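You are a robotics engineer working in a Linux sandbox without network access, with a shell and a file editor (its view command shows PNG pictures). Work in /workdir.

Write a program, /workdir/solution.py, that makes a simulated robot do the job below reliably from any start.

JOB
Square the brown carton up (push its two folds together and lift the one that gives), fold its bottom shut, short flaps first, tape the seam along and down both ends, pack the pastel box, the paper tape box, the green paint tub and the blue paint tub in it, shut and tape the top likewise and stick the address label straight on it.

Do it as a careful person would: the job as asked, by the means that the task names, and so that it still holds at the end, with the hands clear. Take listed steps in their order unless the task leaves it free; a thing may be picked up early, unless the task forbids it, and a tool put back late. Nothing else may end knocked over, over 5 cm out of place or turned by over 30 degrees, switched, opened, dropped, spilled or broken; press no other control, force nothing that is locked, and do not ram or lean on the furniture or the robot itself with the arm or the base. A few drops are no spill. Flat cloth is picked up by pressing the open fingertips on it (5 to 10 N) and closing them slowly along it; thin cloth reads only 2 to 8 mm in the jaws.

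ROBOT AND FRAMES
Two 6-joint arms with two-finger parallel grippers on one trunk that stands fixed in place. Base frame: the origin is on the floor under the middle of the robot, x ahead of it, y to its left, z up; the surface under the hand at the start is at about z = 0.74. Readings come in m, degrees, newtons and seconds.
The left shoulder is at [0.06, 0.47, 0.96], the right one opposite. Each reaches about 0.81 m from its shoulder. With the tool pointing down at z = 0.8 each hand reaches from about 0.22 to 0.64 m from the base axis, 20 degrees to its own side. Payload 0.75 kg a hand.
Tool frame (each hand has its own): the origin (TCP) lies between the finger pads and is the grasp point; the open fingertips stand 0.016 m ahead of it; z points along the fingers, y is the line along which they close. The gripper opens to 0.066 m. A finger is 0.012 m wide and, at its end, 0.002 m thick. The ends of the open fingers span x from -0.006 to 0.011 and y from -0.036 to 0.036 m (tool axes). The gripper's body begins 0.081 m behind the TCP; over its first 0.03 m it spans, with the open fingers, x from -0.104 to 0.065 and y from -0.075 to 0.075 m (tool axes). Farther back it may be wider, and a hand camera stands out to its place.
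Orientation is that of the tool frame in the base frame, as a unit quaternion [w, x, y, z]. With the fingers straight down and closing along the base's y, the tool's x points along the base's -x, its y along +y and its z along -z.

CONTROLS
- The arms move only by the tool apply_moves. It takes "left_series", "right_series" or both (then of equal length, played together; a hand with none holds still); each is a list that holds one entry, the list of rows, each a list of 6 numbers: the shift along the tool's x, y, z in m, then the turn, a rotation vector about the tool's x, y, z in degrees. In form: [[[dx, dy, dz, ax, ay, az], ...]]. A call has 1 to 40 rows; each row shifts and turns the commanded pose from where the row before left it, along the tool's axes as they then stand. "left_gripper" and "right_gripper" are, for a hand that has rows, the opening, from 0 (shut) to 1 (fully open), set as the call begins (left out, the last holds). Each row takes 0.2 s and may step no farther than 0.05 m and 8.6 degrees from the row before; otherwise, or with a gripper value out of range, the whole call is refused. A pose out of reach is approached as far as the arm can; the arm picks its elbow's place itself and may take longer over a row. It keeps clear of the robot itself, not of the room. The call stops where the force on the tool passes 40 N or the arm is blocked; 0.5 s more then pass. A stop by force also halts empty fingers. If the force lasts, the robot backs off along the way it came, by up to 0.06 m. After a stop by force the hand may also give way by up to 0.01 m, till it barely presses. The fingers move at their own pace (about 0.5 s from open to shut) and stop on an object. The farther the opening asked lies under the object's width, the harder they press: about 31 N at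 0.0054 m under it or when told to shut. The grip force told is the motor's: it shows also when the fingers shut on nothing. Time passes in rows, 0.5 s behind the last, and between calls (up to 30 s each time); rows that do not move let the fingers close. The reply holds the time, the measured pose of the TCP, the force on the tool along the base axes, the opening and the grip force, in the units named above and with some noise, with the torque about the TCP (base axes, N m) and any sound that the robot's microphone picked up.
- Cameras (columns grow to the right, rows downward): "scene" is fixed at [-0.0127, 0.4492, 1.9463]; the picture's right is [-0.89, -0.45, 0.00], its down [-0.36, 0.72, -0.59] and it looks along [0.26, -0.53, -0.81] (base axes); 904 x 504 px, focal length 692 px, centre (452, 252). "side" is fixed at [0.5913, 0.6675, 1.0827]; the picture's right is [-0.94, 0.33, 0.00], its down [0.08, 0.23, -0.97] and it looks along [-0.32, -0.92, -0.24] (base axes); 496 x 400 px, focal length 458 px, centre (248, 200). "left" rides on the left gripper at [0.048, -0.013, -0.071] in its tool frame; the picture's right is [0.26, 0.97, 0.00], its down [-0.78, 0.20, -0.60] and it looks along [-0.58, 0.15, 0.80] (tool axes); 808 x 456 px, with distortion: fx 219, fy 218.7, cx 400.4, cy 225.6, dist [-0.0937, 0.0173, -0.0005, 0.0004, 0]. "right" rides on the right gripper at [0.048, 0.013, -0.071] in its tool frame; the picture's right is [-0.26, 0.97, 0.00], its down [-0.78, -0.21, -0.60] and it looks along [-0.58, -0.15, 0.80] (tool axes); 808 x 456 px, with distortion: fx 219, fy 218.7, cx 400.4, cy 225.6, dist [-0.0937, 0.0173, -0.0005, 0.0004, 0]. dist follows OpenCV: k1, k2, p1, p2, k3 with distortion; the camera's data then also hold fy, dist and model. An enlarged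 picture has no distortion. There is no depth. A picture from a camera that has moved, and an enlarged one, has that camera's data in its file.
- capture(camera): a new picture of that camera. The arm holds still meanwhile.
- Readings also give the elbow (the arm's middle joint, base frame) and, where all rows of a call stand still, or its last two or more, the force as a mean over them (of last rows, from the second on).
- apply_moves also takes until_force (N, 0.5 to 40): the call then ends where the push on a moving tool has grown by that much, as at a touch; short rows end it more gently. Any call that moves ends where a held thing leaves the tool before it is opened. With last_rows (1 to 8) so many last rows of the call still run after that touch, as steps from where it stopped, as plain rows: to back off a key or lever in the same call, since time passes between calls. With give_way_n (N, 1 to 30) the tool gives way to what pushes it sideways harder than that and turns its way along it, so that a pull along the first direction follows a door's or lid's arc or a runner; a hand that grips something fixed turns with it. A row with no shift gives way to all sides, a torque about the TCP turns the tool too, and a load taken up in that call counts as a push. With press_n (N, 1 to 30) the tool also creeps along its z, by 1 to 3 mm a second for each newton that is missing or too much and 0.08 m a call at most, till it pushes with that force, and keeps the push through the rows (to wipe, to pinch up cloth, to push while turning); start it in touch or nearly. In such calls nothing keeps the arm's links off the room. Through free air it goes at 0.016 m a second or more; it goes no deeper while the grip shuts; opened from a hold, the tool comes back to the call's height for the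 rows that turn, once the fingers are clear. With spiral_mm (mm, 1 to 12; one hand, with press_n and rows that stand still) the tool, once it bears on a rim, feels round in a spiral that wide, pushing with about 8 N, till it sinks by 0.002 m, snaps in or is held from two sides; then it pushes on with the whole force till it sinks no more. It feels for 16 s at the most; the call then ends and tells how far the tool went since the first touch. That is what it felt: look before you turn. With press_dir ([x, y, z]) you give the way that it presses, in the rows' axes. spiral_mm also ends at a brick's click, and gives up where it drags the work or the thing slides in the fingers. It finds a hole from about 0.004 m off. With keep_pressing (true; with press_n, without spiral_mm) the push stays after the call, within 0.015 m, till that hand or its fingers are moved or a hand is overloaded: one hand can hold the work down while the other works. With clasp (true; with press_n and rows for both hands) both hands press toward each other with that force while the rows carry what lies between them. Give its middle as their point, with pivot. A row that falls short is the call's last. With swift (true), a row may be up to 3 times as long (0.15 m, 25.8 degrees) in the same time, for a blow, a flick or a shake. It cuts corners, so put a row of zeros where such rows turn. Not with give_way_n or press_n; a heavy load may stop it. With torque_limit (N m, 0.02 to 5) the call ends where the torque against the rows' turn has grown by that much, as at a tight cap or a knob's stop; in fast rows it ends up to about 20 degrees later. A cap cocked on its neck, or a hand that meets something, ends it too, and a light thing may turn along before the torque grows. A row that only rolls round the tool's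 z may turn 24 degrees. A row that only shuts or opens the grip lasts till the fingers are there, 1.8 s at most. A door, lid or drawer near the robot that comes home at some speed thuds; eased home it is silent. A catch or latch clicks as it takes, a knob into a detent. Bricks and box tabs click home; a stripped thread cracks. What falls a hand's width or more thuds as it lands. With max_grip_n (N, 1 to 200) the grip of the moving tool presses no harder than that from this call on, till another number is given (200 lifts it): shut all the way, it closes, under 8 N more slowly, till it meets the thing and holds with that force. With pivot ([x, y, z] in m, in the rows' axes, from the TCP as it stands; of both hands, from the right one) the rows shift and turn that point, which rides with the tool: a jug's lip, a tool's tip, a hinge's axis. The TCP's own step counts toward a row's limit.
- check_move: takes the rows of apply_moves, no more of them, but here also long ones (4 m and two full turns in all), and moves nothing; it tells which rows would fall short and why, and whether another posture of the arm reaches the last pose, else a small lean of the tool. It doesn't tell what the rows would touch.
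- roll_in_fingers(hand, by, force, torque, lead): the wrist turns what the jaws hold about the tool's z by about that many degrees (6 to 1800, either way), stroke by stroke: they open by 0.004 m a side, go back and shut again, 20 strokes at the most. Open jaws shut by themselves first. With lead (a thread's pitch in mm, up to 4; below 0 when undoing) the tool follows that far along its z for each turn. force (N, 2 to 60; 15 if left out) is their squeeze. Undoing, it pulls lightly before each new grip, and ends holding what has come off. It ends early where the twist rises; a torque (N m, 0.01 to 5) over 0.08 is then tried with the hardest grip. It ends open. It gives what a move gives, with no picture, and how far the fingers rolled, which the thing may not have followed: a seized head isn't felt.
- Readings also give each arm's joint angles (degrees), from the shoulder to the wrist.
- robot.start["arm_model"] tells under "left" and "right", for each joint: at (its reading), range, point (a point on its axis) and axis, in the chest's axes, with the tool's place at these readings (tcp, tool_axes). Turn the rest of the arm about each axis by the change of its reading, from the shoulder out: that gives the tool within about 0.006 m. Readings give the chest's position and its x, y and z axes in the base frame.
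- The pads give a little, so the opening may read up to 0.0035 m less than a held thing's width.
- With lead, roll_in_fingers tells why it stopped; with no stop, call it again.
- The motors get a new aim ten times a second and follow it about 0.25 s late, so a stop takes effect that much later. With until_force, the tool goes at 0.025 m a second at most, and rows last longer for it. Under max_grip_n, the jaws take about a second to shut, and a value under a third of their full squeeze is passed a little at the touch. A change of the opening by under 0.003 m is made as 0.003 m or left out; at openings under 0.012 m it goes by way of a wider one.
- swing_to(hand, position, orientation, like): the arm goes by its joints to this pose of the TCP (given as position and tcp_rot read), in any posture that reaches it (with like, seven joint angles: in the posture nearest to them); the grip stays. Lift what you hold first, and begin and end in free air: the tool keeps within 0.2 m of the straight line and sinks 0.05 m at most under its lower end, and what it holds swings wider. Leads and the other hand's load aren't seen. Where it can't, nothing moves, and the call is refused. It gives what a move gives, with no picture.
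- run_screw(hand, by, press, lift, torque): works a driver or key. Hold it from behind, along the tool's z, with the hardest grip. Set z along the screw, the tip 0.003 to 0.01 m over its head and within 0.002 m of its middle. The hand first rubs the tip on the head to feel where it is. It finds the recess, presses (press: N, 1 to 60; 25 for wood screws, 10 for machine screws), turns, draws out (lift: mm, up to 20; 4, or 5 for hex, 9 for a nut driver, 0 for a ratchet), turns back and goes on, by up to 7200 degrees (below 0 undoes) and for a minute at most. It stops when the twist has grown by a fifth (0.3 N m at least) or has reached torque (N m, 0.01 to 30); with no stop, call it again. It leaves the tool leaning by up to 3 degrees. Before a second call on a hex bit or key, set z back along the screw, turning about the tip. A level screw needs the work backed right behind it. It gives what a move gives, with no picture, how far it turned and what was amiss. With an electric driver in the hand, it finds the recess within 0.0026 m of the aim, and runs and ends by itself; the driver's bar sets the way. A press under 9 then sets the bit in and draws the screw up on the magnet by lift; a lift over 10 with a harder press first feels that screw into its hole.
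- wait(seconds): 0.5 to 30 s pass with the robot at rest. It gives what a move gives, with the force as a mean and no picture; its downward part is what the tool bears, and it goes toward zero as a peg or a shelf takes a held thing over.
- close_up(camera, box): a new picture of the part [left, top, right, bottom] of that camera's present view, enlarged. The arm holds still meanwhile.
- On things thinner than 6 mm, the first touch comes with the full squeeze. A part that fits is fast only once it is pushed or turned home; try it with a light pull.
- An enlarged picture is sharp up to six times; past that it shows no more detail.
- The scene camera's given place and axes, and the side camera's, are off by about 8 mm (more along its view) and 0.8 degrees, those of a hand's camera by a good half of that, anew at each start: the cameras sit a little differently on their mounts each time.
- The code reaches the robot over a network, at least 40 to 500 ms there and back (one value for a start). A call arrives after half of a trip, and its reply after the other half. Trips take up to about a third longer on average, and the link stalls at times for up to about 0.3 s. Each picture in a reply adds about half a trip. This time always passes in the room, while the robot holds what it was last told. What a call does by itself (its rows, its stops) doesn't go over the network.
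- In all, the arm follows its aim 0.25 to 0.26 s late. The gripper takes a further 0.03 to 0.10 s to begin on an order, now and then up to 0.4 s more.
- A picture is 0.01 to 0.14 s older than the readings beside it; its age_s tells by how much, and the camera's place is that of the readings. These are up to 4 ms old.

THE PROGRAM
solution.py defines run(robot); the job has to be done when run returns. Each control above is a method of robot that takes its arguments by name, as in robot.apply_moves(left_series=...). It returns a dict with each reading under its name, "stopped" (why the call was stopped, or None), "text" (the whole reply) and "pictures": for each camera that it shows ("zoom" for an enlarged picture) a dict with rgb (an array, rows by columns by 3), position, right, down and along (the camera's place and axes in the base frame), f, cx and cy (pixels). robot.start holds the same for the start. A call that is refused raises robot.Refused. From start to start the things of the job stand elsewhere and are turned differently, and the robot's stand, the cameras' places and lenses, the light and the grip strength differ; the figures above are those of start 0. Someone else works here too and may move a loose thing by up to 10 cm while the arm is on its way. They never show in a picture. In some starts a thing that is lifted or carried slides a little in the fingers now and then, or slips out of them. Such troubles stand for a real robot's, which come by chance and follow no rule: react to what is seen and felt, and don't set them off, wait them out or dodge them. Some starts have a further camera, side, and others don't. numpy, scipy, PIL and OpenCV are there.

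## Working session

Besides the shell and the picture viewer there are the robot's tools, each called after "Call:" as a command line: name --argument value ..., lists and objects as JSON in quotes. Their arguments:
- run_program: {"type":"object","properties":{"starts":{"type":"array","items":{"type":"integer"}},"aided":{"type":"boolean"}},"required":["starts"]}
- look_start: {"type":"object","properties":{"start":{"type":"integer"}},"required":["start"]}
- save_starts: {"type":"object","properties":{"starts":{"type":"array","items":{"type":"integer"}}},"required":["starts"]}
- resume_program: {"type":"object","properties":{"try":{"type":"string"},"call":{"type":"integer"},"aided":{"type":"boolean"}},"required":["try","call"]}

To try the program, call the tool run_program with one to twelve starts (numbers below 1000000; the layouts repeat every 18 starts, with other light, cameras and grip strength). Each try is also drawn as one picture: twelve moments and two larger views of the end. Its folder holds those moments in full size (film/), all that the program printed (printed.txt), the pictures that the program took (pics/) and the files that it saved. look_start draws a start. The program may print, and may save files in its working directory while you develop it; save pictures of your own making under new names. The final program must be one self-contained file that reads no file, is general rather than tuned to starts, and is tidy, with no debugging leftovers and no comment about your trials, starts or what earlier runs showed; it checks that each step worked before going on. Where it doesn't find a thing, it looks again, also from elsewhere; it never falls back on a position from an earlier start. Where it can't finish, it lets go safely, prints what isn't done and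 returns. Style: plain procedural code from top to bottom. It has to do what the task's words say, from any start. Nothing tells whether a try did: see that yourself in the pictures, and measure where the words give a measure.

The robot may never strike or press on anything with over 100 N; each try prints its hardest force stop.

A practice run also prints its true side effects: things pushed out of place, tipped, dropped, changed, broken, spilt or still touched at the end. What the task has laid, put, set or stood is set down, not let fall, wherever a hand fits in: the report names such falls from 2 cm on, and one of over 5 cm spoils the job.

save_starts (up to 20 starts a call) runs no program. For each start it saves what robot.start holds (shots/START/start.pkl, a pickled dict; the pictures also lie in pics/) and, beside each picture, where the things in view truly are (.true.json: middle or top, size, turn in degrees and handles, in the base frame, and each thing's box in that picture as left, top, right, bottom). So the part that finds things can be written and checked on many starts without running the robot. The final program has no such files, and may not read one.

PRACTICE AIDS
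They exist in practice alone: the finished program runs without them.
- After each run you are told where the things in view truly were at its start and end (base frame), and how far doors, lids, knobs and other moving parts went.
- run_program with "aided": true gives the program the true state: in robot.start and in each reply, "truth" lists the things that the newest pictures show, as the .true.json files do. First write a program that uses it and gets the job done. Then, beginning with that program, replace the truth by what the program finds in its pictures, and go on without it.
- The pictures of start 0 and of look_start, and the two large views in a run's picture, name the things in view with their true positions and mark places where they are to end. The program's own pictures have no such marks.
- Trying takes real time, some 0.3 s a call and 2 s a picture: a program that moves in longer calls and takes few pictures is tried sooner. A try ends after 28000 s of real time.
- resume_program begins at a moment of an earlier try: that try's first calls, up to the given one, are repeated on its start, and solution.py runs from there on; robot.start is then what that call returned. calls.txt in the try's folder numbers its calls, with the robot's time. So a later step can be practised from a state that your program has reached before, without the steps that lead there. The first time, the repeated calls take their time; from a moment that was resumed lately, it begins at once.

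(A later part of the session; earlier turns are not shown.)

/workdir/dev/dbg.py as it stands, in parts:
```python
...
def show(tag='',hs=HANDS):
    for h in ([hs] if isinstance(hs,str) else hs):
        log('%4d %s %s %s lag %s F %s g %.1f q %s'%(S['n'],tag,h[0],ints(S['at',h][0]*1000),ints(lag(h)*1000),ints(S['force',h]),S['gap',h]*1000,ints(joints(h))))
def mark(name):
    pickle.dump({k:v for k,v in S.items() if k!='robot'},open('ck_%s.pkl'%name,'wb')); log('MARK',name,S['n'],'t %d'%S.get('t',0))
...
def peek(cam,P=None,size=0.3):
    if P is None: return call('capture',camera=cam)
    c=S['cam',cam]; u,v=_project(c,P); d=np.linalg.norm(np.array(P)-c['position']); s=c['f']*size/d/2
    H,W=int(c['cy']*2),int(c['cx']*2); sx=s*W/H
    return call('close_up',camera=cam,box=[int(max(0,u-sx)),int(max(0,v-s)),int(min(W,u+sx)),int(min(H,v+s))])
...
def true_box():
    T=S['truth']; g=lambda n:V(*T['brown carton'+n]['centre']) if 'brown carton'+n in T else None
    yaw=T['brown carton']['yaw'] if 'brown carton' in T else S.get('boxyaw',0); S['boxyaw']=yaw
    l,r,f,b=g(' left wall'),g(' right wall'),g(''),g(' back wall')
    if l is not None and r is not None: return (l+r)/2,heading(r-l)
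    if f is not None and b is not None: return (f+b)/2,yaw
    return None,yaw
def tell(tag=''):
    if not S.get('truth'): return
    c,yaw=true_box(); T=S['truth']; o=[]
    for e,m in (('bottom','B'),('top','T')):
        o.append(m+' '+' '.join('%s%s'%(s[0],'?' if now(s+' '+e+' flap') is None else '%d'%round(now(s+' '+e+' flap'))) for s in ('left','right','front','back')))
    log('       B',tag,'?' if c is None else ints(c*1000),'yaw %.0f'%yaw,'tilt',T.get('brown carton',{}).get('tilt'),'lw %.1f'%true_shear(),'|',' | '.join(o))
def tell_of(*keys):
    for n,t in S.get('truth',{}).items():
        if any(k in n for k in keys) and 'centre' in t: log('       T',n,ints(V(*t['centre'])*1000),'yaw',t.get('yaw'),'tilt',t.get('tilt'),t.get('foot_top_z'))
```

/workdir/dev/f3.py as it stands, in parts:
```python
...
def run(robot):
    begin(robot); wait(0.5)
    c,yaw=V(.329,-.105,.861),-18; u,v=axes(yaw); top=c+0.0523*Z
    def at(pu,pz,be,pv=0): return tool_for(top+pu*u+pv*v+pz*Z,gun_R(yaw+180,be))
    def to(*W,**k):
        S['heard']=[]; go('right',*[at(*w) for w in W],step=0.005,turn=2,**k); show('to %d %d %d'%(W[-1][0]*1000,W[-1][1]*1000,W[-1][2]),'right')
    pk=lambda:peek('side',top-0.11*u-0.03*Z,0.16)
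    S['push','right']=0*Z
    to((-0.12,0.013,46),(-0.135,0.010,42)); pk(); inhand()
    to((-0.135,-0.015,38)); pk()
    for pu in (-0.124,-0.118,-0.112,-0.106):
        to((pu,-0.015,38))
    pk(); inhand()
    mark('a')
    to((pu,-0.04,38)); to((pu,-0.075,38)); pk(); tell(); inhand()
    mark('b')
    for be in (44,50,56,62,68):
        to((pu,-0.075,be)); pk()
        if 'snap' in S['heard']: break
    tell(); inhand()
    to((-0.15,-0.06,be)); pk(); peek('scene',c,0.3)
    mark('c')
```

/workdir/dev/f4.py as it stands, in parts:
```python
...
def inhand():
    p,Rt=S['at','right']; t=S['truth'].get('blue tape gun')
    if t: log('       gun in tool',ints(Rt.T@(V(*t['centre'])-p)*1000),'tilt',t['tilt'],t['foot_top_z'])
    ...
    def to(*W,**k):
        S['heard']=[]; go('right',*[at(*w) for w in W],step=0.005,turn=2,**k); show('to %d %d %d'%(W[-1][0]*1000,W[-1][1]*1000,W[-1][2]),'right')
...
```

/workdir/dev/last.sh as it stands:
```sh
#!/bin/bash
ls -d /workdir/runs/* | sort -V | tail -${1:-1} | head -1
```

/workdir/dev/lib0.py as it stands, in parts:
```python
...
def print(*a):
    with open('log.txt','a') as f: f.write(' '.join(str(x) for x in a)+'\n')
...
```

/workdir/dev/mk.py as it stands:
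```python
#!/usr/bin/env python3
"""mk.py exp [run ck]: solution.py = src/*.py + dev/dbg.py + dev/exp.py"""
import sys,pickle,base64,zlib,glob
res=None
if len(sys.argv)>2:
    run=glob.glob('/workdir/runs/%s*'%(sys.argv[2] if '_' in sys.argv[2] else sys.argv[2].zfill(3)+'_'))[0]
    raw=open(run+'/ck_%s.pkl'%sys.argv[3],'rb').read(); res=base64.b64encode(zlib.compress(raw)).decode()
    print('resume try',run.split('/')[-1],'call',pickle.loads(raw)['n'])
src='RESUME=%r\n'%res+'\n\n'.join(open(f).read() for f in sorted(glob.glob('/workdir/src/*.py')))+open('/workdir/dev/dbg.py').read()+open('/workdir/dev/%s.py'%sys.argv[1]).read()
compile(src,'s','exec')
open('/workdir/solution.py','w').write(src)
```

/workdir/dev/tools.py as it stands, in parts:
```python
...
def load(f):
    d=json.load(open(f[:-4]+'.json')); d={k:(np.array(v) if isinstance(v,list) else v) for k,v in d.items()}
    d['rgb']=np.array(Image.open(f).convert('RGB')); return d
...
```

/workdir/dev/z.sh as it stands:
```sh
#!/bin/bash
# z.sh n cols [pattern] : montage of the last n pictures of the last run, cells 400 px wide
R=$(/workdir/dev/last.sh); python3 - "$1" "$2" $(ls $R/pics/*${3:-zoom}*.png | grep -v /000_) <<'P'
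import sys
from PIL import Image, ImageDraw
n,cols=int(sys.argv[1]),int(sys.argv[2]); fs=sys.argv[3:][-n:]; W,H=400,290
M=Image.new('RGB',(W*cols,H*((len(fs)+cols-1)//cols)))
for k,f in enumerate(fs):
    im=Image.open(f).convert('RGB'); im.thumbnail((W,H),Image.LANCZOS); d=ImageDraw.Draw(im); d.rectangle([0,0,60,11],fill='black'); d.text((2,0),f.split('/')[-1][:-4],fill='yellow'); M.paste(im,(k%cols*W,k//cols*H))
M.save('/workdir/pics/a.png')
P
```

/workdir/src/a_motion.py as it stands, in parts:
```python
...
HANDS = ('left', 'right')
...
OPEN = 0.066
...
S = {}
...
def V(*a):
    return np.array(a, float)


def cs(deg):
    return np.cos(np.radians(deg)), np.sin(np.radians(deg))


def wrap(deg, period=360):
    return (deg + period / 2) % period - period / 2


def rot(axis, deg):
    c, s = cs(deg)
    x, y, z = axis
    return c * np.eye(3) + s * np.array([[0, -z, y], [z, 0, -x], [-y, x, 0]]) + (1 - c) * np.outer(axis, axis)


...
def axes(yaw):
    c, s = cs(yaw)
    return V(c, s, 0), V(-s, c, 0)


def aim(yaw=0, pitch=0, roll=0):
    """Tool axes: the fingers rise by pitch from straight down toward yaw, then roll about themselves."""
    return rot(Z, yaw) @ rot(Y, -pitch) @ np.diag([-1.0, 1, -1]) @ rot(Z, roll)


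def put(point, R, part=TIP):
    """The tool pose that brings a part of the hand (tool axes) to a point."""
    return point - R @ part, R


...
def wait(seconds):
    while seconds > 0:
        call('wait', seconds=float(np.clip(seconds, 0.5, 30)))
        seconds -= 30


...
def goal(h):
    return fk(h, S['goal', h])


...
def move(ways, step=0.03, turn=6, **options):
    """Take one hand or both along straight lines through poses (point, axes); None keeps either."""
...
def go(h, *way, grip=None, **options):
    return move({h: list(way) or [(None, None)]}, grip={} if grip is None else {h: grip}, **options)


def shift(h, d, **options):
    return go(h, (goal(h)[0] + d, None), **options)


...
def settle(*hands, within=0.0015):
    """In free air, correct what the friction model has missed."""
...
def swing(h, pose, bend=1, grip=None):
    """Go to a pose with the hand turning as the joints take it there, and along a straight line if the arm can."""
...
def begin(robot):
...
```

Call:
resume_program --try "056_start7" --call 238 --aided true

```text
start 7: the program ran to its end; ended at 614 s after 26 calls; force stops 0; side effects: kit gun is still touched; kit paint blue is still touched; kit pastels is still touched; picture: runs/057_start7/film.png
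truly, at the start (base frame, m): brown carton middle [0.351, -0.136, 0.742], turned -66.0 degrees; pastel box middle [0.305, 0.077, 0.75], turned -4.0 degrees; brown carton inside top [0.311, -0.154, 0.813], turned -66.0 degrees; paper tape box middle [0.4, 0.196, 0.755], turned -26.0 degrees; green paint tub middle [0.51, -0.047, 0.76], turned -75.0 degrees; blue paint tub middle [0.429, 0.042, 0.76], turned 22.0 degrees; address label middle [0.535, 0.093, 0.815], turned -66.0 degrees; brown carton back wall middle [0.407, -0.264, 0.751], turned to 178.0 degrees (shut 90.0, open 0.0); brown carton back top flap middle [0.486, -0.23, 0.751], turned to 0.0 degrees (shut 90.0, open 0.0); brown carton back bottom flap middle [0.328, -0.299, 0.751], turned to 0.0 degrees (shut 90.0, open 0.0); brown carton front top flap middle [0.431, -0.102, 0.742], turned to 0.0 degrees (shut 90.0, open 0.0); brown carton left wall middle [0.339, -0.108, 0.748], turned to 2.0 degrees (shut 90.0, open 0.0); brown carton front bottom flap middle [0.272, -0.17, 0.742], turned to 0.0 degrees (shut 90.0, open 0.0); brown carton left top flap middle [0.415, -0.076, 0.748], turned to 0.0 degrees (shut 90.0, open 0.0); blue tape gun middle [0.437, -0.494, 0.769], turned 4.0 degrees; brown carton left bottom flap middle [0.264, -0.141, 0.748], turned to 0.0 degrees (shut 90.0, open 0.0)
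truly, at the end (base frame, m): brown carton middle [0.307, -0.175, 0.861], turned -17.0 degrees; pastel box middle [0.066, 0.208, 0.843], turned -91.0 degrees; brown carton inside top [0.328, -0.106, 0.906], turned -17.0 degrees; paper tape box middle [0.4, 0.196, 0.755], turned -26.0 degrees; green paint tub middle [0.51, -0.047, 0.76], turned -75.0 degrees; blue paint tub middle [0.068, 0.115, 0.853], turned -19.0 degrees; address label middle [0.535, 0.093, 0.815], turned -66.0 degrees; blue tape gun middle [0.183, -0.22, 1.138], turned -12.0 degrees; brown carton back bottom flap middle [0.344, -0.074, 0.912], turned to 90.5 degrees (shut 90.0, open 0.0); brown carton back wall middle [0.355, -0.04, 0.861], turned to 92.8 degrees (shut 90.0, open 0.0); brown carton left bottom flap middle [0.266, -0.09, 0.901], turned to 101.0 degrees (shut 90.0, open 0.0); brown carton front bottom flap middle [0.317, -0.141, 0.912], turned to 90.5 degrees (shut 90.0, open 0.0); brown carton right wall middle [0.428, -0.137, 0.861], turned to 87.2 degrees (shut 90.0, open 0.0); brown carton back top flap middle [0.354, -0.041, 0.775], turned to 1.7 degrees (shut 90.0, open 0.0); brown carton left wall middle [0.233, -0.078, 0.861], turned to 87.2 degrees (shut 90.0, open 0.0); label feeder middle [0.57, 0.109, 0.777], turned -66.0 degrees
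truly, parts that move: brown carton back wall turns from 90 (shut) to 0 (open) degrees: 178 at the start, 92.8 to 178 on the way, 92.8 at the end; brown carton back top flap turns from 90 (shut) to 0 (open) degrees: 0 at the start, 0 to 2 on the way, 1.7 at the end; brown carton back bottom flap turns from 90 (shut) to 0 (open) degrees: 0 at the start, 0 to 90.5 on the way, 90.5 at the end; brown carton front top flap turns from 90 (shut) to 0 (open) degrees: 0 at the start, 0 to 0 on the way, 0 at the end; brown carton left wall turns from 90 (shut) to 0 (open) degrees: 2 at the start, 2 to 87.2 on the way, 87.2 at the end; brown carton front bottom flap turns from 90 (shut) to 0 (open) degrees: 0 at the start, 0 to 90.6 on the way, 90.5 at the end; brown carton left top flap turns from 90 (shut) to 0 (open) degrees: 0 at the start, 0 to 0 on the way, 0 at the end; brown carton left bottom flap turns from 90 (shut) to 0 (open) degrees: 0 at the start, 0 to 101.1 on the way, 101 at the end
```

```bash
cd /workdir; R=$(dev/last.sh); cat $R/log.txt; dev/z.sh 8 4
```

```text
 240 to -120 -63 36 r 83,-20,994 lag 1,-2,-3 F 0,1,-5 g 22.0 q 110,14,106,-69,71,50
 242 to -135 -63 45 r 91,-24,1016 lag 0,-3,-2 F 3,-4,-7 g 22.0 q 107,8,106,-63,66,47
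 244 to -145 -55 45 r 81,-20,1022 lag 0,-2,-4 F 0,0,-6 g 22.0 q 108,9,104,-62,67,46
 246 to -152 -55 45 r 75,-19,1022 lag 0,-3,-5 F 0,-1,-6 g 22.0 q 109,9,103,-62,68,47
 248 to -159 -55 45 r 69,-17,1023 lag 0,-3,-3 F 2,-4,-8 g 22.0 q 110,10,102,-61,69,46
 250 to -166 -55 45 r 63,-16,1024 lag 1,-4,-3 F 4,-9,-10 g 22.0 q 111,11,101,-61,70,46
 252 to -173 -55 45 r 55,-11,1023 lag 0,-2,-3 F -1,5,-4 g 22.0 q 112,12,99,-60,70,46
 254 to -180 -55 45 r 48,-10,1023 lag 0,-2,-3 F 0,-1,-6 g 22.0 q 112,12,98,-60,71,47
       B  330,-108,861 yaw -17 tilt 90 lw 87.2 | B l101 r? f90 b90 | T l0 r? f? b2
       gun in tool 48,-15,43 tilt 91 [0.83, 1.145]
 256 >> apply_moves  heard: snap
 256 to -150 50 60 r 121,-33,1154 lag -1,-2,-2 F 1,4,-1 g 22.0 q 98,-3,88,-42,70,22
 257 to -100 80 70 r 154,-202,1192 lag -2,-2,-3 F -1,-2,-8 g 22.0 q 88,-35,106,-26,73,8
       B off 330,-108,861 yaw -17 tilt 90 lw 87.2 | B l101 r? f90 b90 | T l? r0 f? b2
       B  330,-108,861 yaw -17 tilt 90 lw 87.2 | B l101 r? f90 b90 | T l? r? f? b2
MARK c 264 t 613
```

View /workdir/pics/a.png

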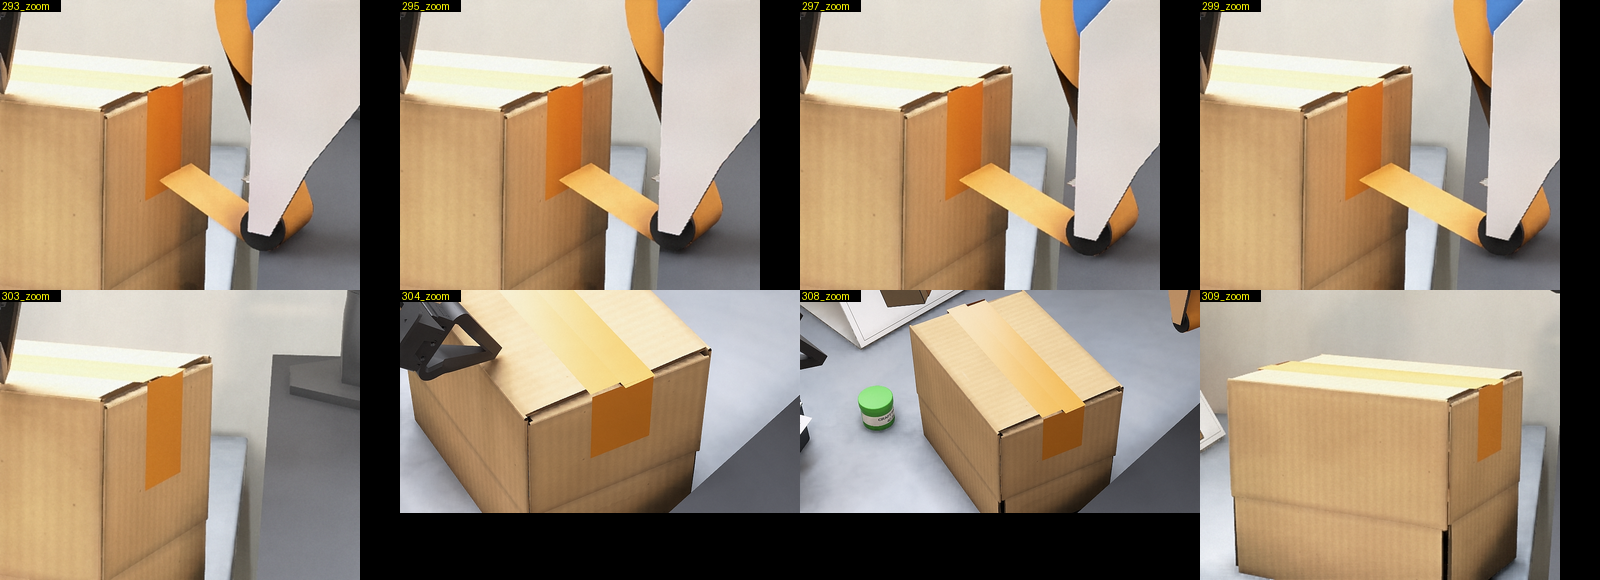

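```bash
cd /workdir
python3 - <<'E'
s=open('dev/f3.py').read()
a=s.index("    S['push','right']=0*Z")
s=s[:a]+"""    S['push','left']=-16*Z; go('left',hold=2)
    to((-0.102,-0.015,36)); to((-0.098,-0.02,36))
    to((-0.098,-0.035,36)); to((-0.098,-0.045,36)); pk(); tell(); inhand()
    for be in (46,54,62,70,78,86):
        to((-0.098,-0.045,be)); pk()
        if 'snap' in S['heard']: break
    tell(); inhand()
    to((-0.15,-0.04,be)); pk()
"""
open('dev/f4.py','w').write(s)
E
python3 dev/mk.py f4 55 a
```

```text
resume try 055_start7 call 229
```

Call:
resume_program --try "055_start7" --call 229 --aided true

```text
start 7: the program ran to its end; ended at 571 s after 11 calls; force stops 0; side effects: kit carton back bottom is still touched; kit gun is still touched; kit paint blue is still touched; kit pastels is still touched; picture: runs/058_start7/film.png
truly, at the start (base frame, m): brown carton middle [0.351, -0.136, 0.742], turned -66.0 degrees; pastel box middle [0.305, 0.077, 0.75], turned -4.0 degrees; brown carton inside top [0.311, -0.154, 0.813], turned -66.0 degrees; paper tape box middle [0.4, 0.196, 0.755], turned -26.0 degrees; green paint tub middle [0.51, -0.047, 0.76], turned -75.0 degrees; blue paint tub middle [0.429, 0.042, 0.76], turned 22.0 degrees; address label middle [0.535, 0.093, 0.815], turned -66.0 degrees; brown carton back wall middle [0.407, -0.264, 0.751], turned to 178.0 degrees (shut 90.0, open 0.0); brown carton back top flap middle [0.486, -0.23, 0.751], turned to 0.0 degrees (shut 90.0, open 0.0); brown carton back bottom flap middle [0.328, -0.299, 0.751], turned to 0.0 degrees (shut 90.0, open 0.0); brown carton front top flap middle [0.431, -0.102, 0.742], turned to 0.0 degrees (shut 90.0, open 0.0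); brown carton left wall middle [0.339, -0.108, 0.748], turned to 2.0 degrees (shut 90.0, open 0.0); brown carton front bottom flap middle [0.272, -0.17, 0.742], turned to 0.0 degrees (shut 90.0, open 0.0); brown carton left top flap middle [0.415, -0.076, 0.748], turned to 0.0 degrees (shut 90.0, open 0.0); blue tape gun middle [0.437, -0.494, 0.769], turned 4.0 degrees; brown carton left bottom flap middle [0.264, -0.141, 0.748], turned to 0.0 degrees (shut 90.0, open 0.0)
truly, at the end (base frame, m): brown carton middle [0.307, -0.175, 0.861], turned -17.0 degrees; pastel box middle [0.065, 0.208, 0.843], turned -91.0 degrees; brown carton inside top [0.328, -0.107, 0.906], turned -17.0 degrees; paper tape box middle [0.4, 0.196, 0.755], turned -26.0 degrees; green paint tub middle [0.51, -0.047, 0.76], turned -75.0 degrees; blue paint tub middle [0.067, 0.115, 0.853], turned -19.0 degrees; address label middle [0.535, 0.093, 0.815], turned -66.0 degrees; brown carton back bottom flap middle [0.344, -0.074, 0.912], turned to 90.5 degrees (shut 90.0, open 0.0); brown carton back wall middle [0.354, -0.04, 0.861], turned to 92.8 degrees (shut 90.0, open 0.0); blue tape gun middle [0.127, -0.046, 1.003], turned -18.0 degrees; brown carton left bottom flap middle [0.266, -0.09, 0.901], turned to 101.0 degrees (shut 90.0, open 0.0); brown carton front bottom flap middle [0.317, -0.141, 0.912], turned to 90.6 degrees (shut 90.0, open 0.0); brown carton left wall middle [0.233, -0.078, 0.861], turned to 87.2 degrees (shut 90.0, open 0.0); brown carton right wall middle [0.428, -0.137, 0.861], turned to 87.2 degrees (shut 90.0, open 0.0); brown carton back top flap middle [0.354, -0.041, 0.775], turned to 1.6 degrees (shut 90.0, open 0.0); brown carton left top flap middle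 [0.233, -0.078, 0.779], turned to 0.0 degrees (shut 90.0, open 0.0)
truly, parts that move: brown carton back wall turns from 90 (shut) to 0 (open) degrees: 178 at the start, 92.8 to 178 on the way, 92.8 at the end; brown carton back top flap turns from 90 (shut) to 0 (open) degrees: 0 at the start, 0 to 2 on the way, 1.6 at the end; brown carton back bottom flap turns from 90 (shut) to 0 (open) degrees: 0 at the start, 0 to 90.5 on the way, 90.5 at the end; brown carton front top flap turns from 90 (shut) to 0 (open) degrees: 0 at the start, 0 to 0 on the way, 0 at the end; brown carton left wall turns from 90 (shut) to 0 (open) degrees: 2 at the start, 2 to 87.2 on the way, 87.2 at the end; brown carton front bottom flap turns from 90 (shut) to 0 (open) degrees: 0 at the start, 0 to 90.6 on the way, 90.6 at the end; brown carton left top flap turns from 90 (shut) to 0 (open) degrees: 0 at the start, 0 to 0 on the way, 0 at the end; brown carton left bottom flap turns from 90 (shut) to 0 (open) degrees: 0 at the start, 0 to 101.1 on the way, 101 at the end
```

```bash
cd /workdir; R=$(dev/last.sh); cat $R/log.txt; dev/z.sh 8 4
```

```text
 232 to -102 -15 36 r 95,-26,1041 lag -4,-2,-5 F -2,2,-5 g 22.0 q 108,8,104,-67,72,43
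 233 >> apply_moves  heard: rip
 233 to -98 -20 36 r 97,-27,1038 lag -6,-2,-3 F -5,3,-3 g 22.0 q 108,8,105,-67,71,44
 234 >> apply_moves  heard: rip
 234 to -98 -35 36 r 97,-27,1021 lag -6,-2,-5 F -1,-5,-9 g 22.0 q 108,9,107,-68,70,47
 235 to -98 -45 36 r 97,-27,1012 lag -5,-2,-4 F -9,10,-4 g 22.0 q 108,10,108,-69,69,49
       B  330,-107,861 yaw -17 tilt None lw 87.2 | B l101 r? f91 b90 | T l0 r0 f? b2
       gun in tool 48,-14,42 tilt 91 [0.835, 1.134]
 237 >> apply_moves  heard: snap
 237 to -98 -45 46 r 125,-36,1035 lag -4,-2,-3 F -2,-1,-6 g 22.0 q 102,2,109,-61,61,44
       B  330,-108,861 yaw -17 tilt None lw 87.2 | B l101 r? f91 b90 | T l0 r0 f? b2
       gun in tool 48,-14,42 tilt 91 [0.837, 1.157]
 239 to -150 -40 46 r 79,-19,1039 lag -1,-2,-4 F 0,1,-6 g 22.0 q 108,8,102,-60,68,43
```

View /workdir/pics/a.png

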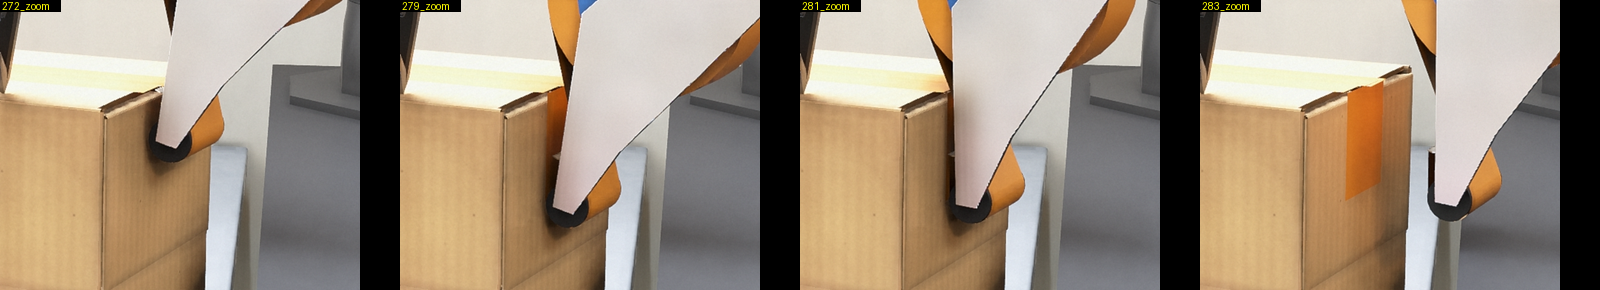

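```bash
cd /workdir
cat dev/e14.py dev/e15.py dev/e17.py dev/e18.py dev/e21.py
```

```text
def run(robot):
    begin(robot)
    c,yaw=front(); u=rot(Z,yaw)@X; v=np.cross(Z,u); c=c-0.008*u
    def at(th,dz=0,du=0):
        co,si=cs(th); R=aim(yaw+180,-max(0,th-70)*0.5,90)
        K=c+(0.102+0.135*co+du)*u+(0.006+0.135*si+dz)*Z
        return at_tip(K,R,(0.002,-0.009*np.sign(R[:,1]@u),-0.002))
    def arcs(a,b,force,hold=0):
        o=S['cmd','right'][0]-at(a)[0]
        r=way('right',[(at(t)[0]+o,at(t)[1]) for t in np.linspace(a,b,max(2,int(abs(b-a)/2)))[1:]],press_n=force,keep_pressing=True,step=0.01,hold=hold,quiet=True)
        show('arc %d'%b,['right']); carton_truth(); return r
    way('right',[at(28,0.06,0.04),at(28,0,0.03)],quiet=True); fine('right',*at(28,0,0.015))
    for t in (28,45,60):
        go('right',*at(t,-0.003*t/60),step=0.006,hold=1); carton_truth('R %d'%t)
    mark('a')
    r=arcs(63,76,8,4); print(r['text'][-400:])
    go('left',S['cmd','left'][0]-0.06*u+0.03*Z,step=0.004); carton_truth('no fence')
    jump('left',V(0.25,0.3,0.95),aim(-40,20)); carton_truth()
    arcs(76,100,8); arcs(100,120,6)
    zoom('side',c+0.07*Z,0.3)
    mark('b')
    pause(30); carton_truth('held'); show('held')
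    arcs(120,95,5); arcs(95,80,4)
    up('right',0.1,step=0.005); see('free'); pause(20); see('20s')
    mark('c')
def run(robot):
    begin(robot); T=(0.002,0,0.015)
    c,yaw=front(); u=rot(Z,yaw)@X; v=np.cross(Z,u)
    def at(th,dz=0,du=0):
        co,si=cs(th); R=aim(yaw+180,max(0,th-80)*0.0,90)
        K=c+(0.102+0.135*co+du)*u+(0.006+0.135*si+dz)*Z
        return at_tip(K,R,(0.002,-0.009*np.sign(R[:,1]@u),-0.002))
    go('right',*at(74,-0.008),step=0.005,hold=1); carton_truth('74')
    p,R=S['cmd','left']; tip=p+R@np.array(T)
    way('left',[at_tip(tip+h*Z+k*u,aim(yaw,pi,-75),T) for h,pi,k in ((0.015,48,0),(0.03,56,0.003),(0.048,65,0.005))],step=0.004,turn=3,hold=1); carton_truth('left up'); zoom('scene',c+0.07*Z,0.35)
    mark('a')
    for t in (85,95,105,115,125):
        go('right',*at(t,-0.008-(t-74)*0.0002),step=0.005,hold=1); carton_truth('over %d'%t)
    zoom('scene',c+0.07*Z,0.35)
    mark('b')
    pause(30); carton_truth('held'); show('held')
    for t in (115,105,95,85,75,65):
        go('right',*at(t,-0.016),step=0.005,hold=1); carton_truth('back %d'%t)
    go('right',*at(65,-0.016,0.05)); see('free'); pause(20); see('20s')
    mark('c')
def run(robot):
    begin(robot); T=(0.002,0,0.015)
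    c=V(0.323,-0.113,0.74); yaw=-87; u=rot(Z,yaw)@X; v=np.cross(Z,u)
    def at(th,dz=0,du=0):
        co,si=cs(th); R=aim(yaw+180,0,90)
        K=c+(0.102+0.135*co+du)*u+(0.006+0.135*si+dz)*Z
        return at_tip(K,R,(0.002,-0.009*np.sign(R[:,1]@u),-0.002))
    way('right',[at(a,-0.008-(a-74)*0.0002) for a in (85,95,105,113)],step=0.005,hold=1); carton_truth('over')
    pause(30); carton_truth('held')
    way('right',[at(a,-0.008) for a in np.arange(103,44,-10)]+[at(45,0.02,0.03)],step=0.005,hold=1,quiet=True); carton_truth('  back')
    go('left',S['cmd','left'][0]-0.07*u-0.015*Z,step=0.004); carton_truth('down')
    pause(10); see('free')
    c,yaw=front(); u=rot(Z,yaw)@X; v=np.cross(Z,u)
    up('left',0.12); up('right',0.05)
    mark('a')
    M=c+0.09*Z+0.09*np.cos(np.radians(lw()))*u
    RL=aim(yaw,90,-90); RR=aim(yaw+180,90,90)
    jump('left',M-0.16*u+0.08*Z,RL); jump('right',M+0.16*u+0.08*Z,RR)
    move(left=(M-0.14*u,RL),right=(M+0.14*u,RR),grip=dict(left=0.066,right=0.066),step=0.02)
    fine('left',M-0.125*u,RL); fine('right',M+0.125*u,RR); carton_truth('near')
    mark('b')
    r=move(left=(None,None),right=(None,None),hold=12,press_n=8,clasp=True,pivot=[0,0,0.12]); carton_truth('clasp')
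    snap('scene')
    mark('c')
    def carry(shift,turn,n,force=8):
        pr,Rr=S['at','right']; pl,Rl=S['at','left']; mid=(pr+pl)/2; args={}
        for h,R in (('left',Rl),('right',Rr)):
            rows=[]
            for k in range(n):
                rows.append([float(a) for a in np.r_[R.T@shift/n,R.T@turn/n]])
                R=Rot.from_rotvec(np.radians(turn/n)).as_matrix()@R
            args[h+'_series']=[rows]
        r=call('apply_moves',press_n=force,clasp=True,pivot=[float(a) for a in Rr.T@(mid-pr)],**args)
        for h in HANDS: S['cmd',h]=S['at',h]
        show('carry '+str(r['stopped'])); carton_truth()
    carry(0.08*Z,0*Z,6); snap('scene')
    carry(0*Z,-90*u,14); snap('scene')
    mark('d')
def run(robot):
    begin(robot); T=(0.002,0,0.015)
    c,yaw=box(); u=rot(Z,yaw)@X
    carry((0.862-c[2])*Z,0*Z,8)
    move(left=(S['cmd','left'][0]-0.04*u,None),right=(S['cmd','right'][0]+0.04*u,None),step=0.008); box_truth('set')
    move(left=(S['cmd','left'][0]+0.1*Z,None),right=(S['cmd','right'][0]+0.1*Z,None),grip=dict(left=0,right=0),quiet=True); snap('scene'); box_truth('free')
    mark('a')
    c,yaw=box(); u=rot(Z,yaw)@X
    R={-1:aim(yaw,30,-90),1:aim(yaw+180,30,90)}
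    def tip(s,ph,r):
        co,si=cs(ph); return at_tip(c+0.047*Z+s*u*(0.098-r*si+0.005*co)+(r*co+0.005*si)*Z,R[s],T)
    jump('left',*tip(-1,-25,0.07)); jump('right',*tip(1,-25,0.07))
    fine('left',*tip(-1,-15,0.06)); fine('right',*tip(1,-15,0.06))
    def both(L,**k): return move(left=[tip(-1,*a) for a in L],right=[tip(1,*a) for a in L],step=0.008,hold=1,**k)
    rad=lambda a:0.06-0.025*min(max(a,0),135)/135
    for top,t in ((30,0),(60,0),(90,0),(90,10),(110,0),(125,0),(125,10)):
        both([(a,rad(a)) for a in list(np.arange(0,top,15))+[top]])
        if t: pause(t)
        box_truth('fold %d %ds'%(top,t))
        if top==125 and t: snap('scene')
        both([(a,rad(a)) for a in np.arange(top-15,-16,-15)],quiet=True); box_truth('   rest')
    pause(20); snap('scene'); box_truth('20s')
    mark('b')
def run(robot):
    begin(robot); T=(0.002,0,0.015)
    c,yaw=box(); u=rot(Z,yaw)@X
    R={-1:aim(yaw,22,-90),1:aim(yaw+180,22,90)}
    def inner(s,du,dz,g):
        """inner fingertip du inside the hinge, dz above it"""
        return at_tip(c+(0.047+dz)*Z+s*u*(0.098-du),R[s],(0.002,-g/2*np.sign(R[s][:,1]@u*s),0.016))
    move(left=(S['cmd','left'][0]+0.05*Z-0.02*u,None),right=(S['cmd','right'][0]+0.05*Z+0.02*u,None),quiet=True,grip=dict(left=0.066,right=0.066))
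    fine('left',*inner(-1,0.04,0.04,0.066)); fine('right',*inner(1,0.04,0.04,0.066))
    def both(L,g,**k): return move(left=[inner(-1,*a,g) for a in L],right=[inner(1,*a,g) for a in L],step=0.006,hold=1,grip=dict(left=g,right=g),**k)
    both([(0.04,0.0),(0.035,-0.025)],0.066); box_truth('down')
    for g in (0.05,0.04,0.03,0.024,0.019,0.015):
        both([(min(0.035,g*0.93-0.004),-0.025)],g); box_truth('gap %g'%g)
    snap('scene'); snap('right')
    pause(15); box_truth('held'); show()
    move(left=(None,None),right=(None,None),grip=dict(left=0.05,right=0.05),hold=3,quiet=True); box_truth('open')
    move(left=(S['cmd','left'][0]+0.06*Z,None),right=(S['cmd','right'][0]+0.06*Z,None),quiet=True,step=0.01); box_truth('up')
    move(left=(S['cmd','left'][0]+0.08*Z-0.08*u,None),right=(S['cmd','right'][0]+0.08*Z+0.08*u,None),quiet=True)
    pause(20); snap('scene'); box_truth('20s')
    mark('b')
```

```bash
cd /workdir; cat > dev/lay2.py <<'E'
import json,glob,numpy as np
for s in range(18):
    T={}
    for f in glob.glob('shots/%d/pics/*.true.json'%s):
        d=json.load(open(f)); d=d if isinstance(d,list) else d.get('things',d.get('truth'))
        for t in d: T[t['name']]=t
    o=[]
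    for k,n in (('C','brown carton'),('P','pastel box'),('T','paper tape box'),('G','green paint tub'),('B','blue paint tub'),('L','address label'),('F','label feeder'),('U','blue tape gun')):
        t=T.get(n); o.append(k+(' ?' if t is None else ' %d,%d%s'%(t['centre'][0]*1000,t['centre'][1]*1000,'' if k in 'GB' else '/%d'%t['yaw'])))
    print(s,' '.join(o))
print([n for n in T if 'carton' not in n])
print(T['address label'],T.get('label feeder'))
E
python3 dev/lay2.py
```

```text
0 C 368,-282/-90 P 387,-44/12 T 386,98/-176 G 268,-7 B 279,70 L 504,0/-90 F 542,0/-90 U ?
1 C 293,-127/-77 P 240,58/-165 T 330,217/84 G 213,155 B 399,85 L 492,73/-83 F ? U ?
2 C 469,-119/-89 P 483,31/-7 T 330,202/-151 G 322,88 B 501,202 L 595,95/-61 F ? U ?
3 C 339,-139/-68 P 381,78/-14 T 410,193/-52 G 268,78 B 260,147 L 533,210/-113 F ? U ?
4 C 387,-195/-90 P 363,2/70 T 394,113/-175 G 282,-15 B 274,162 L 520,45/-90 F ? U 406,-571/10
5 C 460,-106/-103 P 271,54/-2 T 287,154/148 G 390,163 B 401,232 L 564,133/-94 F 602,131/-94 U ?
6 C 427,-101/-69 P 306,134/-95 T 416,78/-100 G 282,4 B 391,195 L 555,85/-92 F ? U ?
7 C 351,-136/-66 P 305,77/-4 T 400,196/-26 G 510,-47 B 429,42 L 535,93/-66 F ? U 437,-494/4
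8 C 277,-89/-102 P 359,74/-3 T 348,205/-137 G 263,90 B 476,-2 L 517,156/-127 F 547,134/-127 U ?
9 C 429,-145/-95 P 439,44/179 T 482,160/15 G 605,-60 B 359,128 L 592,110/-91 F ? U ?
10 C 438,-145/-101 P 456,55/62 T 381,200/-26 G 259,43 B 269,198 L 574,93/-66 F ? U ?
11 C 453,-225/-94 P 289,-65/9 T 395,20/105 G 228,-177 B 276,27 L 473,43/-87 F ? U ?
12 C 365,-162/-110 P 366,89/-71 T 226,86/70 G 321,185 B 215,-38 L 525,83/-97 F 562,79/-97 U ?
13 C 323,-182/-77 P 363,9/17 T 458,198/148 G 315,113 B 240,151 L 488,72/-109 F ? U ?
14 C 399,-245/-69 P 447,-40/-4 T 452,68/23 G 359,58 B 311,165 L 563,50/-96 F ? U ?
15 C ? P 342,-15/-4 T 394,83/-39 G 248,18 B 279,141 L 536,-5/-87 F 574,-3/-87 U 402,-521/15
16 C 381,-217/-75 P 415,26/39 T 288,38/42 G 214,-95 B 410,217 L 515,79/-84 F 553,84/-84 U ?
17 C 389,-182/-88 P 479,19/54 T 544,142/-137 G 301,79 B 328,-9 L 572,9/-84 F ? U ?
['pastel box', 'paper tape box', 'green paint tub', 'blue paint tub', 'address label', 'green brush pen cap', 'orange brush pen cap', 'pillar knob']
{'name': 'address label', 'centre': [0.572, 0.009, 0.815], 'size': [0.06, 0.09, 0.0], 'yaw': -84.0, 'tilt': 0, 'foot_top_z': [0.814, 0.816], 'box': [305, 238, 347, 282]} None
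```

```bash
cd /workdir; cat > dev/g1.py <<'E'
def rest(h):
    s=1 if h=='left' else -1
    if goal(h)[0][2]<1.03: go(h,(V(*goal(h)[0][:2],1.03),None))
    swing(h,(V(0.3,0.36*s,1.05),aim(-20*s,0)))
def lay_gun(g,gyaw):
    G=rot(Z,gyaw); R=G@aim(0,10,180); nose=g+G@V(0.153,-0.015,-0.029)
    arc=[(nose+G@rot(Y,t)@V(-0.208,0,0.027),R) for t in (40,32,24,16,8,0)]
    swing('right',(arc[0][0]+0.08*Z,R)); tell_of('gun')
    go('right',*arc,step=0.012); S['load','right']=0; show('laid','right'); tell_of('gun')
    go('right',grip=0.05,hold=2); shift('right',-0.1*R[:,2]); tell_of('gun')
def flip(c,yaw,c1):
    u,v=axes(yaw); side={'left':1,'right':-1}
    def hand(h,m,t,gap=0.0):
        s=side[h]; tilt=30*cs(t)[0]
        R=rot(v,-t)@aim(yaw-90*s,90-tilt,180)
        return put(m+0.015*(rot(v,-t)@-Z)+s*v*(0.0736+gap+0.0085*abs(cs(tilt)[1])),R)
    for h in HANDS: swing(h,hand(h,c+0.1*Z,0,0.07),grip=OPEN)
    move({h:[hand(h,c,0,0.04),hand(h,c,0,0.008)] for h in HANDS}); settle(*HANDS); show('near'); tell()
    for h in HANDS: S['push',h]=-7*side[h]*v
    move({h:hand(h,c,0) for h in HANDS},step=0.004,hold=1); show('clasp'); tell()
    high=V(c[0],c[1],0.945); high1=V(c1[0],c1[1],0.945)
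    move({h:hand(h,high,0) for h in HANDS},step=0.012); show('up'); tell()
    move({h:[hand(h,high+(high1-high)*t/180,t) for t in range(5,91,5)] for h in HANDS}); show('half'); tell(); peek('scene')
    move({h:[hand(h,high+(high1-high)*t/180,t) for t in range(95,181,5)] for h in HANDS}); show('over'); tell()
    move({h:hand(h,c1+0.015*Z,180) for h in HANDS},step=0.015); tell(); move({h:hand(h,c1-0.001*Z,180) for h in HANDS},step=0.005); show('down'); tell()
    for h in HANDS: S['push',h]=0*Z
    move({h:[hand(h,c1,180,0.015),hand(h,c1+0.05*Z,180,0.05),hand(h,c1+0.2*Z,180,0.05)] for h in HANDS},step=0.015); tell('free'); peek('scene')
def splay(c,yaw):
    u,v=axes(yaw); side={'left':1,'right':-1}
    def tip(h,a,r=0.055):
        co,si=cs(a); s=side[h]
        return put(c+0.0505*Z+s*v*(0.0718-r*si)+r*co*Z,aim(yaw-90*s,25))
    for h in HANDS:
        p,R=tip(h,12); swing(h,(p+0.06*Z,R),grip=0)
    settle(*HANDS); show('over')
    move({h:tip(h,12) for h in HANDS},step=0.01); tell('in')
    for L in ((0,-15,-30),(-45,-60),(-75,-92)):
        move({h:[tip(h,a) for a in L] for h in HANDS},step=0.008); tell('out %d'%L[-1])
    show('splayed'); peek('scene',c,0.35); wait(10); tell()
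    move({h:[tip(h,a) for a in (-75,-60,-45)]+[tip(h,-30,0.07),tip(h,-15,0.14)] for h in HANDS},step=0.01); tell('free')
def run(robot):
    begin(robot)
    lay_gun(V(.437,-.494,.769),4); rest('right')
    c,yaw=V(.330,-.108,.861),-17
    mark('a')
    flip(c,yaw,V(0.32,-0.04,0.7923)); mark('b')
    c,yaw=true_box(); yaw=wrap(yaw,180)
    splay(c,yaw); rest('right'); rest('left'); wait(10); tell(); peek('scene',c,0.35); mark('c')
E
python3 dev/mk.py g1 57 c
```

```text
resume try 057_start7 call 264
```

Call:
resume_program --try "057_start7" --call 264 --aided true

```text
start 7: the program ran to its end; ended at 741 s after 45 calls; force stops 3, the hardest at 43 N; side effects: kit paint blue is still touched; kit pastels is still touched; picture: runs/059_start7/film.png
truly, at the start (base frame, m): brown carton middle [0.351, -0.136, 0.742], turned -66.0 degrees; pastel box middle [0.305, 0.077, 0.75], turned -4.0 degrees; brown carton inside top [0.311, -0.154, 0.813], turned -66.0 degrees; paper tape box middle [0.4, 0.196, 0.755], turned -26.0 degrees; green paint tub middle [0.51, -0.047, 0.76], turned -75.0 degrees; blue paint tub middle [0.429, 0.042, 0.76], turned 22.0 degrees; address label middle [0.535, 0.093, 0.815], turned -66.0 degrees; brown carton back wall middle [0.407, -0.264, 0.751], turned to 178.0 degrees (shut 90.0, open 0.0); brown carton back top flap middle [0.486, -0.23, 0.751], turned to 0.0 degrees (shut 90.0, open 0.0); brown carton back bottom flap middle [0.328, -0.299, 0.751], turned to 0.0 degrees (shut 90.0, open 0.0); brown carton front top flap middle [0.431, -0.102, 0.742], turned to 0.0 degrees (shut 90.0, open 0.0); brown carton left wall middle [0.339, -0.108, 0.748], turned to 2.0 degrees (shut 90.0, open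 0.0); brown carton front bottom flap middle [0.272, -0.17, 0.742], turned to 0.0 degrees (shut 90.0, open 0.0); brown carton left top flap middle [0.415, -0.076, 0.748], turned to 0.0 degrees (shut 90.0, open 0.0); blue tape gun middle [0.437, -0.494, 0.769], turned 4.0 degrees; brown carton left bottom flap middle [0.264, -0.141, 0.748], turned to 0.0 degrees (shut 90.0, open 0.0)
truly, at the end (base frame, m): brown carton middle [0.347, -0.162, 0.861], turned -8.0 degrees; pastel box middle [0.066, 0.208, 0.843], turned -91.0 degrees; brown carton inside top [0.357, -0.091, 0.906], turned -8.0 degrees; paper tape box middle [0.4, 0.196, 0.755], turned -26.0 degrees; green paint tub middle [0.51, -0.047, 0.76], turned -75.0 degrees; blue paint tub middle [0.068, 0.115, 0.853], turned -19.0 degrees; address label middle [0.535, 0.093, 0.815], turned -66.0 degrees; brown carton front bottom flap middle [0.352, -0.127, 0.912], turned to 90.5 degrees (shut 90.0, open 0.0); orange brush pen cap middle [0.267, 0.33, 0.768], turned -90.0 degrees; green brush pen cap middle [0.267, 0.29, 0.768], turned -90.0 degrees; pen deck middle [0.357, 0.41, 0.756], turned -90.0 degrees; cap board middle [0.267, 0.41, 0.751], turned -90.0 degrees; deck rest middle [0.357, 0.41, 0.746], turned -90.0 degrees; brown carton left bottom flap middle [0.294, -0.084, 0.901], turned to 100.9 degrees (shut 90.0, open 0.0); brown carton right bottom flap middle [0.427, -0.1, 0.903], turned to 99.0 degrees (shut 90.0, open 0.0); pillar knob middle [0.472, 0.36, 0.765], turned -90.0 degrees
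truly, parts that move: brown carton back wall turns from 90 (shut) to 0 (open) degrees: 178 at the start, 92.8 to 178 on the way, 92.8 at the end; brown carton back top flap turns from 90 (shut) to 0 (open) degrees: 0 at the start, 0 to 1.7 on the way, 0.3 at the end; brown carton back bottom flap turns from 90 (shut) to 0 (open) degrees: 0 at the start, 0 to 90.5 on the way, 90.5 at the end; brown carton front top flap turns from 90 (shut) to 0 (open) degrees: 0 at the start, -1.9 to 0.9 on the way, -0.3 at the end; brown carton left wall turns from 90 (shut) to 0 (open) degrees: 2 at the start, 2 to 87.2 on the way, 87.2 at the end; brown carton front bottom flap turns from 90 (shut) to 0 (open) degrees: 0 at the start, 0 to 90.6 on the way, 90.5 at the end; brown carton left top flap turns from 90 (shut) to 0 (open) degrees: 0 at the start, 0 to 0 on the way, 0 at the end; brown carton left bottom flap turns from 90 (shut) to 0 (open) degrees: 0 at the start, 0 to 101 on the way, 100.9 at the end
```

```bash
cd /workdir; R=$(dev/last.sh); cat $R/log.txt; dev/z.sh 4 4 '[sz][co][eo]'
```

```text
       T blue tape gun 498,-489,934 yaw 2.0 tilt 41 [0.81, 1.058]
 267 laid r 382,-513,766 lag -1,-1,-1 F 3,1,-5 g 21.7 q -9,18,134,8,18,160
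       T blue tape gun 440,-493,770 yaw 3.0 tilt 0 [0.74, 0.799]
       T blue tape gun 440,-494,769 yaw 3.0 tilt 0 [0.74, 0.798]
MARK a 271 t 642
 277 near l 360,-11,853 lag 0,0,1 F 6,-5,-1 g 66.1 q 42,41,89,80,53,60
 277 near r 300,-205,853 lag 0,-1,1 F -3,-2,2 g 65.7 q 28,13,150,126,49,16
       B  330,-108,861 yaw -17 tilt 90 lw 87.2 | B l101 r? f90 b90 | T l? r0 f1 b2
 278 clasp l 350,-23,852 lag -8,-3,0 F 2,6,-2 g 66.1 q 44,42,88,80,52,61
 278 clasp r 303,-196,851 lag 0,1,-1 F -1,-8,-9 g 65.7 q 29,14,148,127,48,17
       B  328,-110,861 yaw -18 tilt 90 lw 87.2 | B l101 r? f90 b90 | T l0 r? f1 b1
 279 up l 343,-28,938 lag -14,-8,1 F 2,-1,-1 g 66.1 q 45,32,86,72,55,74
 279 up r 305,-193,943 lag 2,4,7 F 4,2,-1 g 65.7 q 30,-7,145,105,38,46
       B  328,-112,861 yaw -17 tilt 90 lw 87.2 | B l101 r? f90 b90 | T l0 r? f1 b1
 280 half l 353,-1,946 lag -14,-8,1 F 0,1,-1 g 66.1 q 38,40,94,103,76,-45
 280 half r 314,-161,951 lag -1,3,6 F -3,-3,-1 g 65.0 q 30,16,146,136,78,-78
       B  357,-92,861 yaw -9 tilt 90 lw 87.2 | B l101 r? f90 b90 | T l0 r? f-2 b2
 282 over l 334,39,971 lag -13,-8,1 F 8,-5,-1 g 66.1 q 39,21,99,71,59,-109
 282 over r 294,-124,977 lag 1,3,7 F 2,-1,0 g 65.7 q 44,-6,136,105,26,-122
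       B  361,-90,861 yaw -8 tilt 90 lw 87.2 | B l101 r? f90 b90 | T l0 r? f-2 b1
 283 >> apply_moves stopped in row 9 (right hand): the force on the tool passed its limit at 40 N (the readings are from
       B  361,-91,861 yaw -8 tilt 90 lw 87.2 | B l101 r? f90 b90 | T l0 r? f-1 b1
 287 >> apply_moves stopped in row 13 (right hand): the force on the tool passed its limit at 40 N (the readings are fro
 290 down l 318,28,846 lag -10,-7,1 F 1,-1,-2 g 66.1 q 41,36,102,82,55,-129
 290 down r 309,-103,926 lag -1,0,1 F -3,-4,-7 g 65.7 q 44,10,139,143,47,-161
       B  361,-91,861 yaw -8 tilt 90 lw 87.2 | B l101 r? f90 b90 | T l0 r? f-1 b1
 291 >> apply_moves stopped in row 5 (right hand): the force on the tool passed its limit at 43 N (the readings are from
       B free 361,-92,861 yaw -8 tilt 90 lw 87.2 | B l101 r? f90 b90 | T l0 r? f0 b0
MARK b 295 t 690
 298 over l 370,-26,1041 lag 0,1,0 F 6,-10,3 g 0.0 q 52,38,41,18,84,-45
 298 over r 351,-157,1041 lag 0,-1,0 F -4,-2,-5 g 0.0 q 40,1,96,18,65,-47
       B in 361,-92,861 yaw -8 tilt 90 lw 87.2 | B l101 r? f90 b90 | T l? r0 f0 b0
       B out -30 361,-92,861 yaw -8 tilt 90 lw 87.2 | B l101 r? f90 b90 | T l? r0 f0 b0
       B out -60 361,-92,861 yaw -8 tilt 90 lw 87.2 | B l101 r? f90 b90 | T l? r0 f0 b0
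       B out -92 361,-92,861 yaw -8 tilt 90 lw 87.2 | B l101 r? f90 b90 | T l? r0 f0 b0
 302 splayed l 379,39,927 lag -1,0,2 F -7,8,-4 g 0.0 q 46,28,79,23,59,-61
 302 splayed r 343,-223,927 lag 1,-2,2 F -4,-2,-3 g 0.0 q 31,0,121,27,46,-67
       B  361,-92,861 yaw -8 tilt 90 lw 87.2 | B l101 r99 f90 b90 | T l? r0 f? b0
       B free 361,-92,861 yaw -8 tilt 90 lw 87.2 | B l101 r99 f90 b90 | T l? r0 f? b0
       B  ? yaw -8 tilt 90 lw -1.0 | B l? r? f90 b? | T l? r? f? b?
MARK c 309 t 741
```

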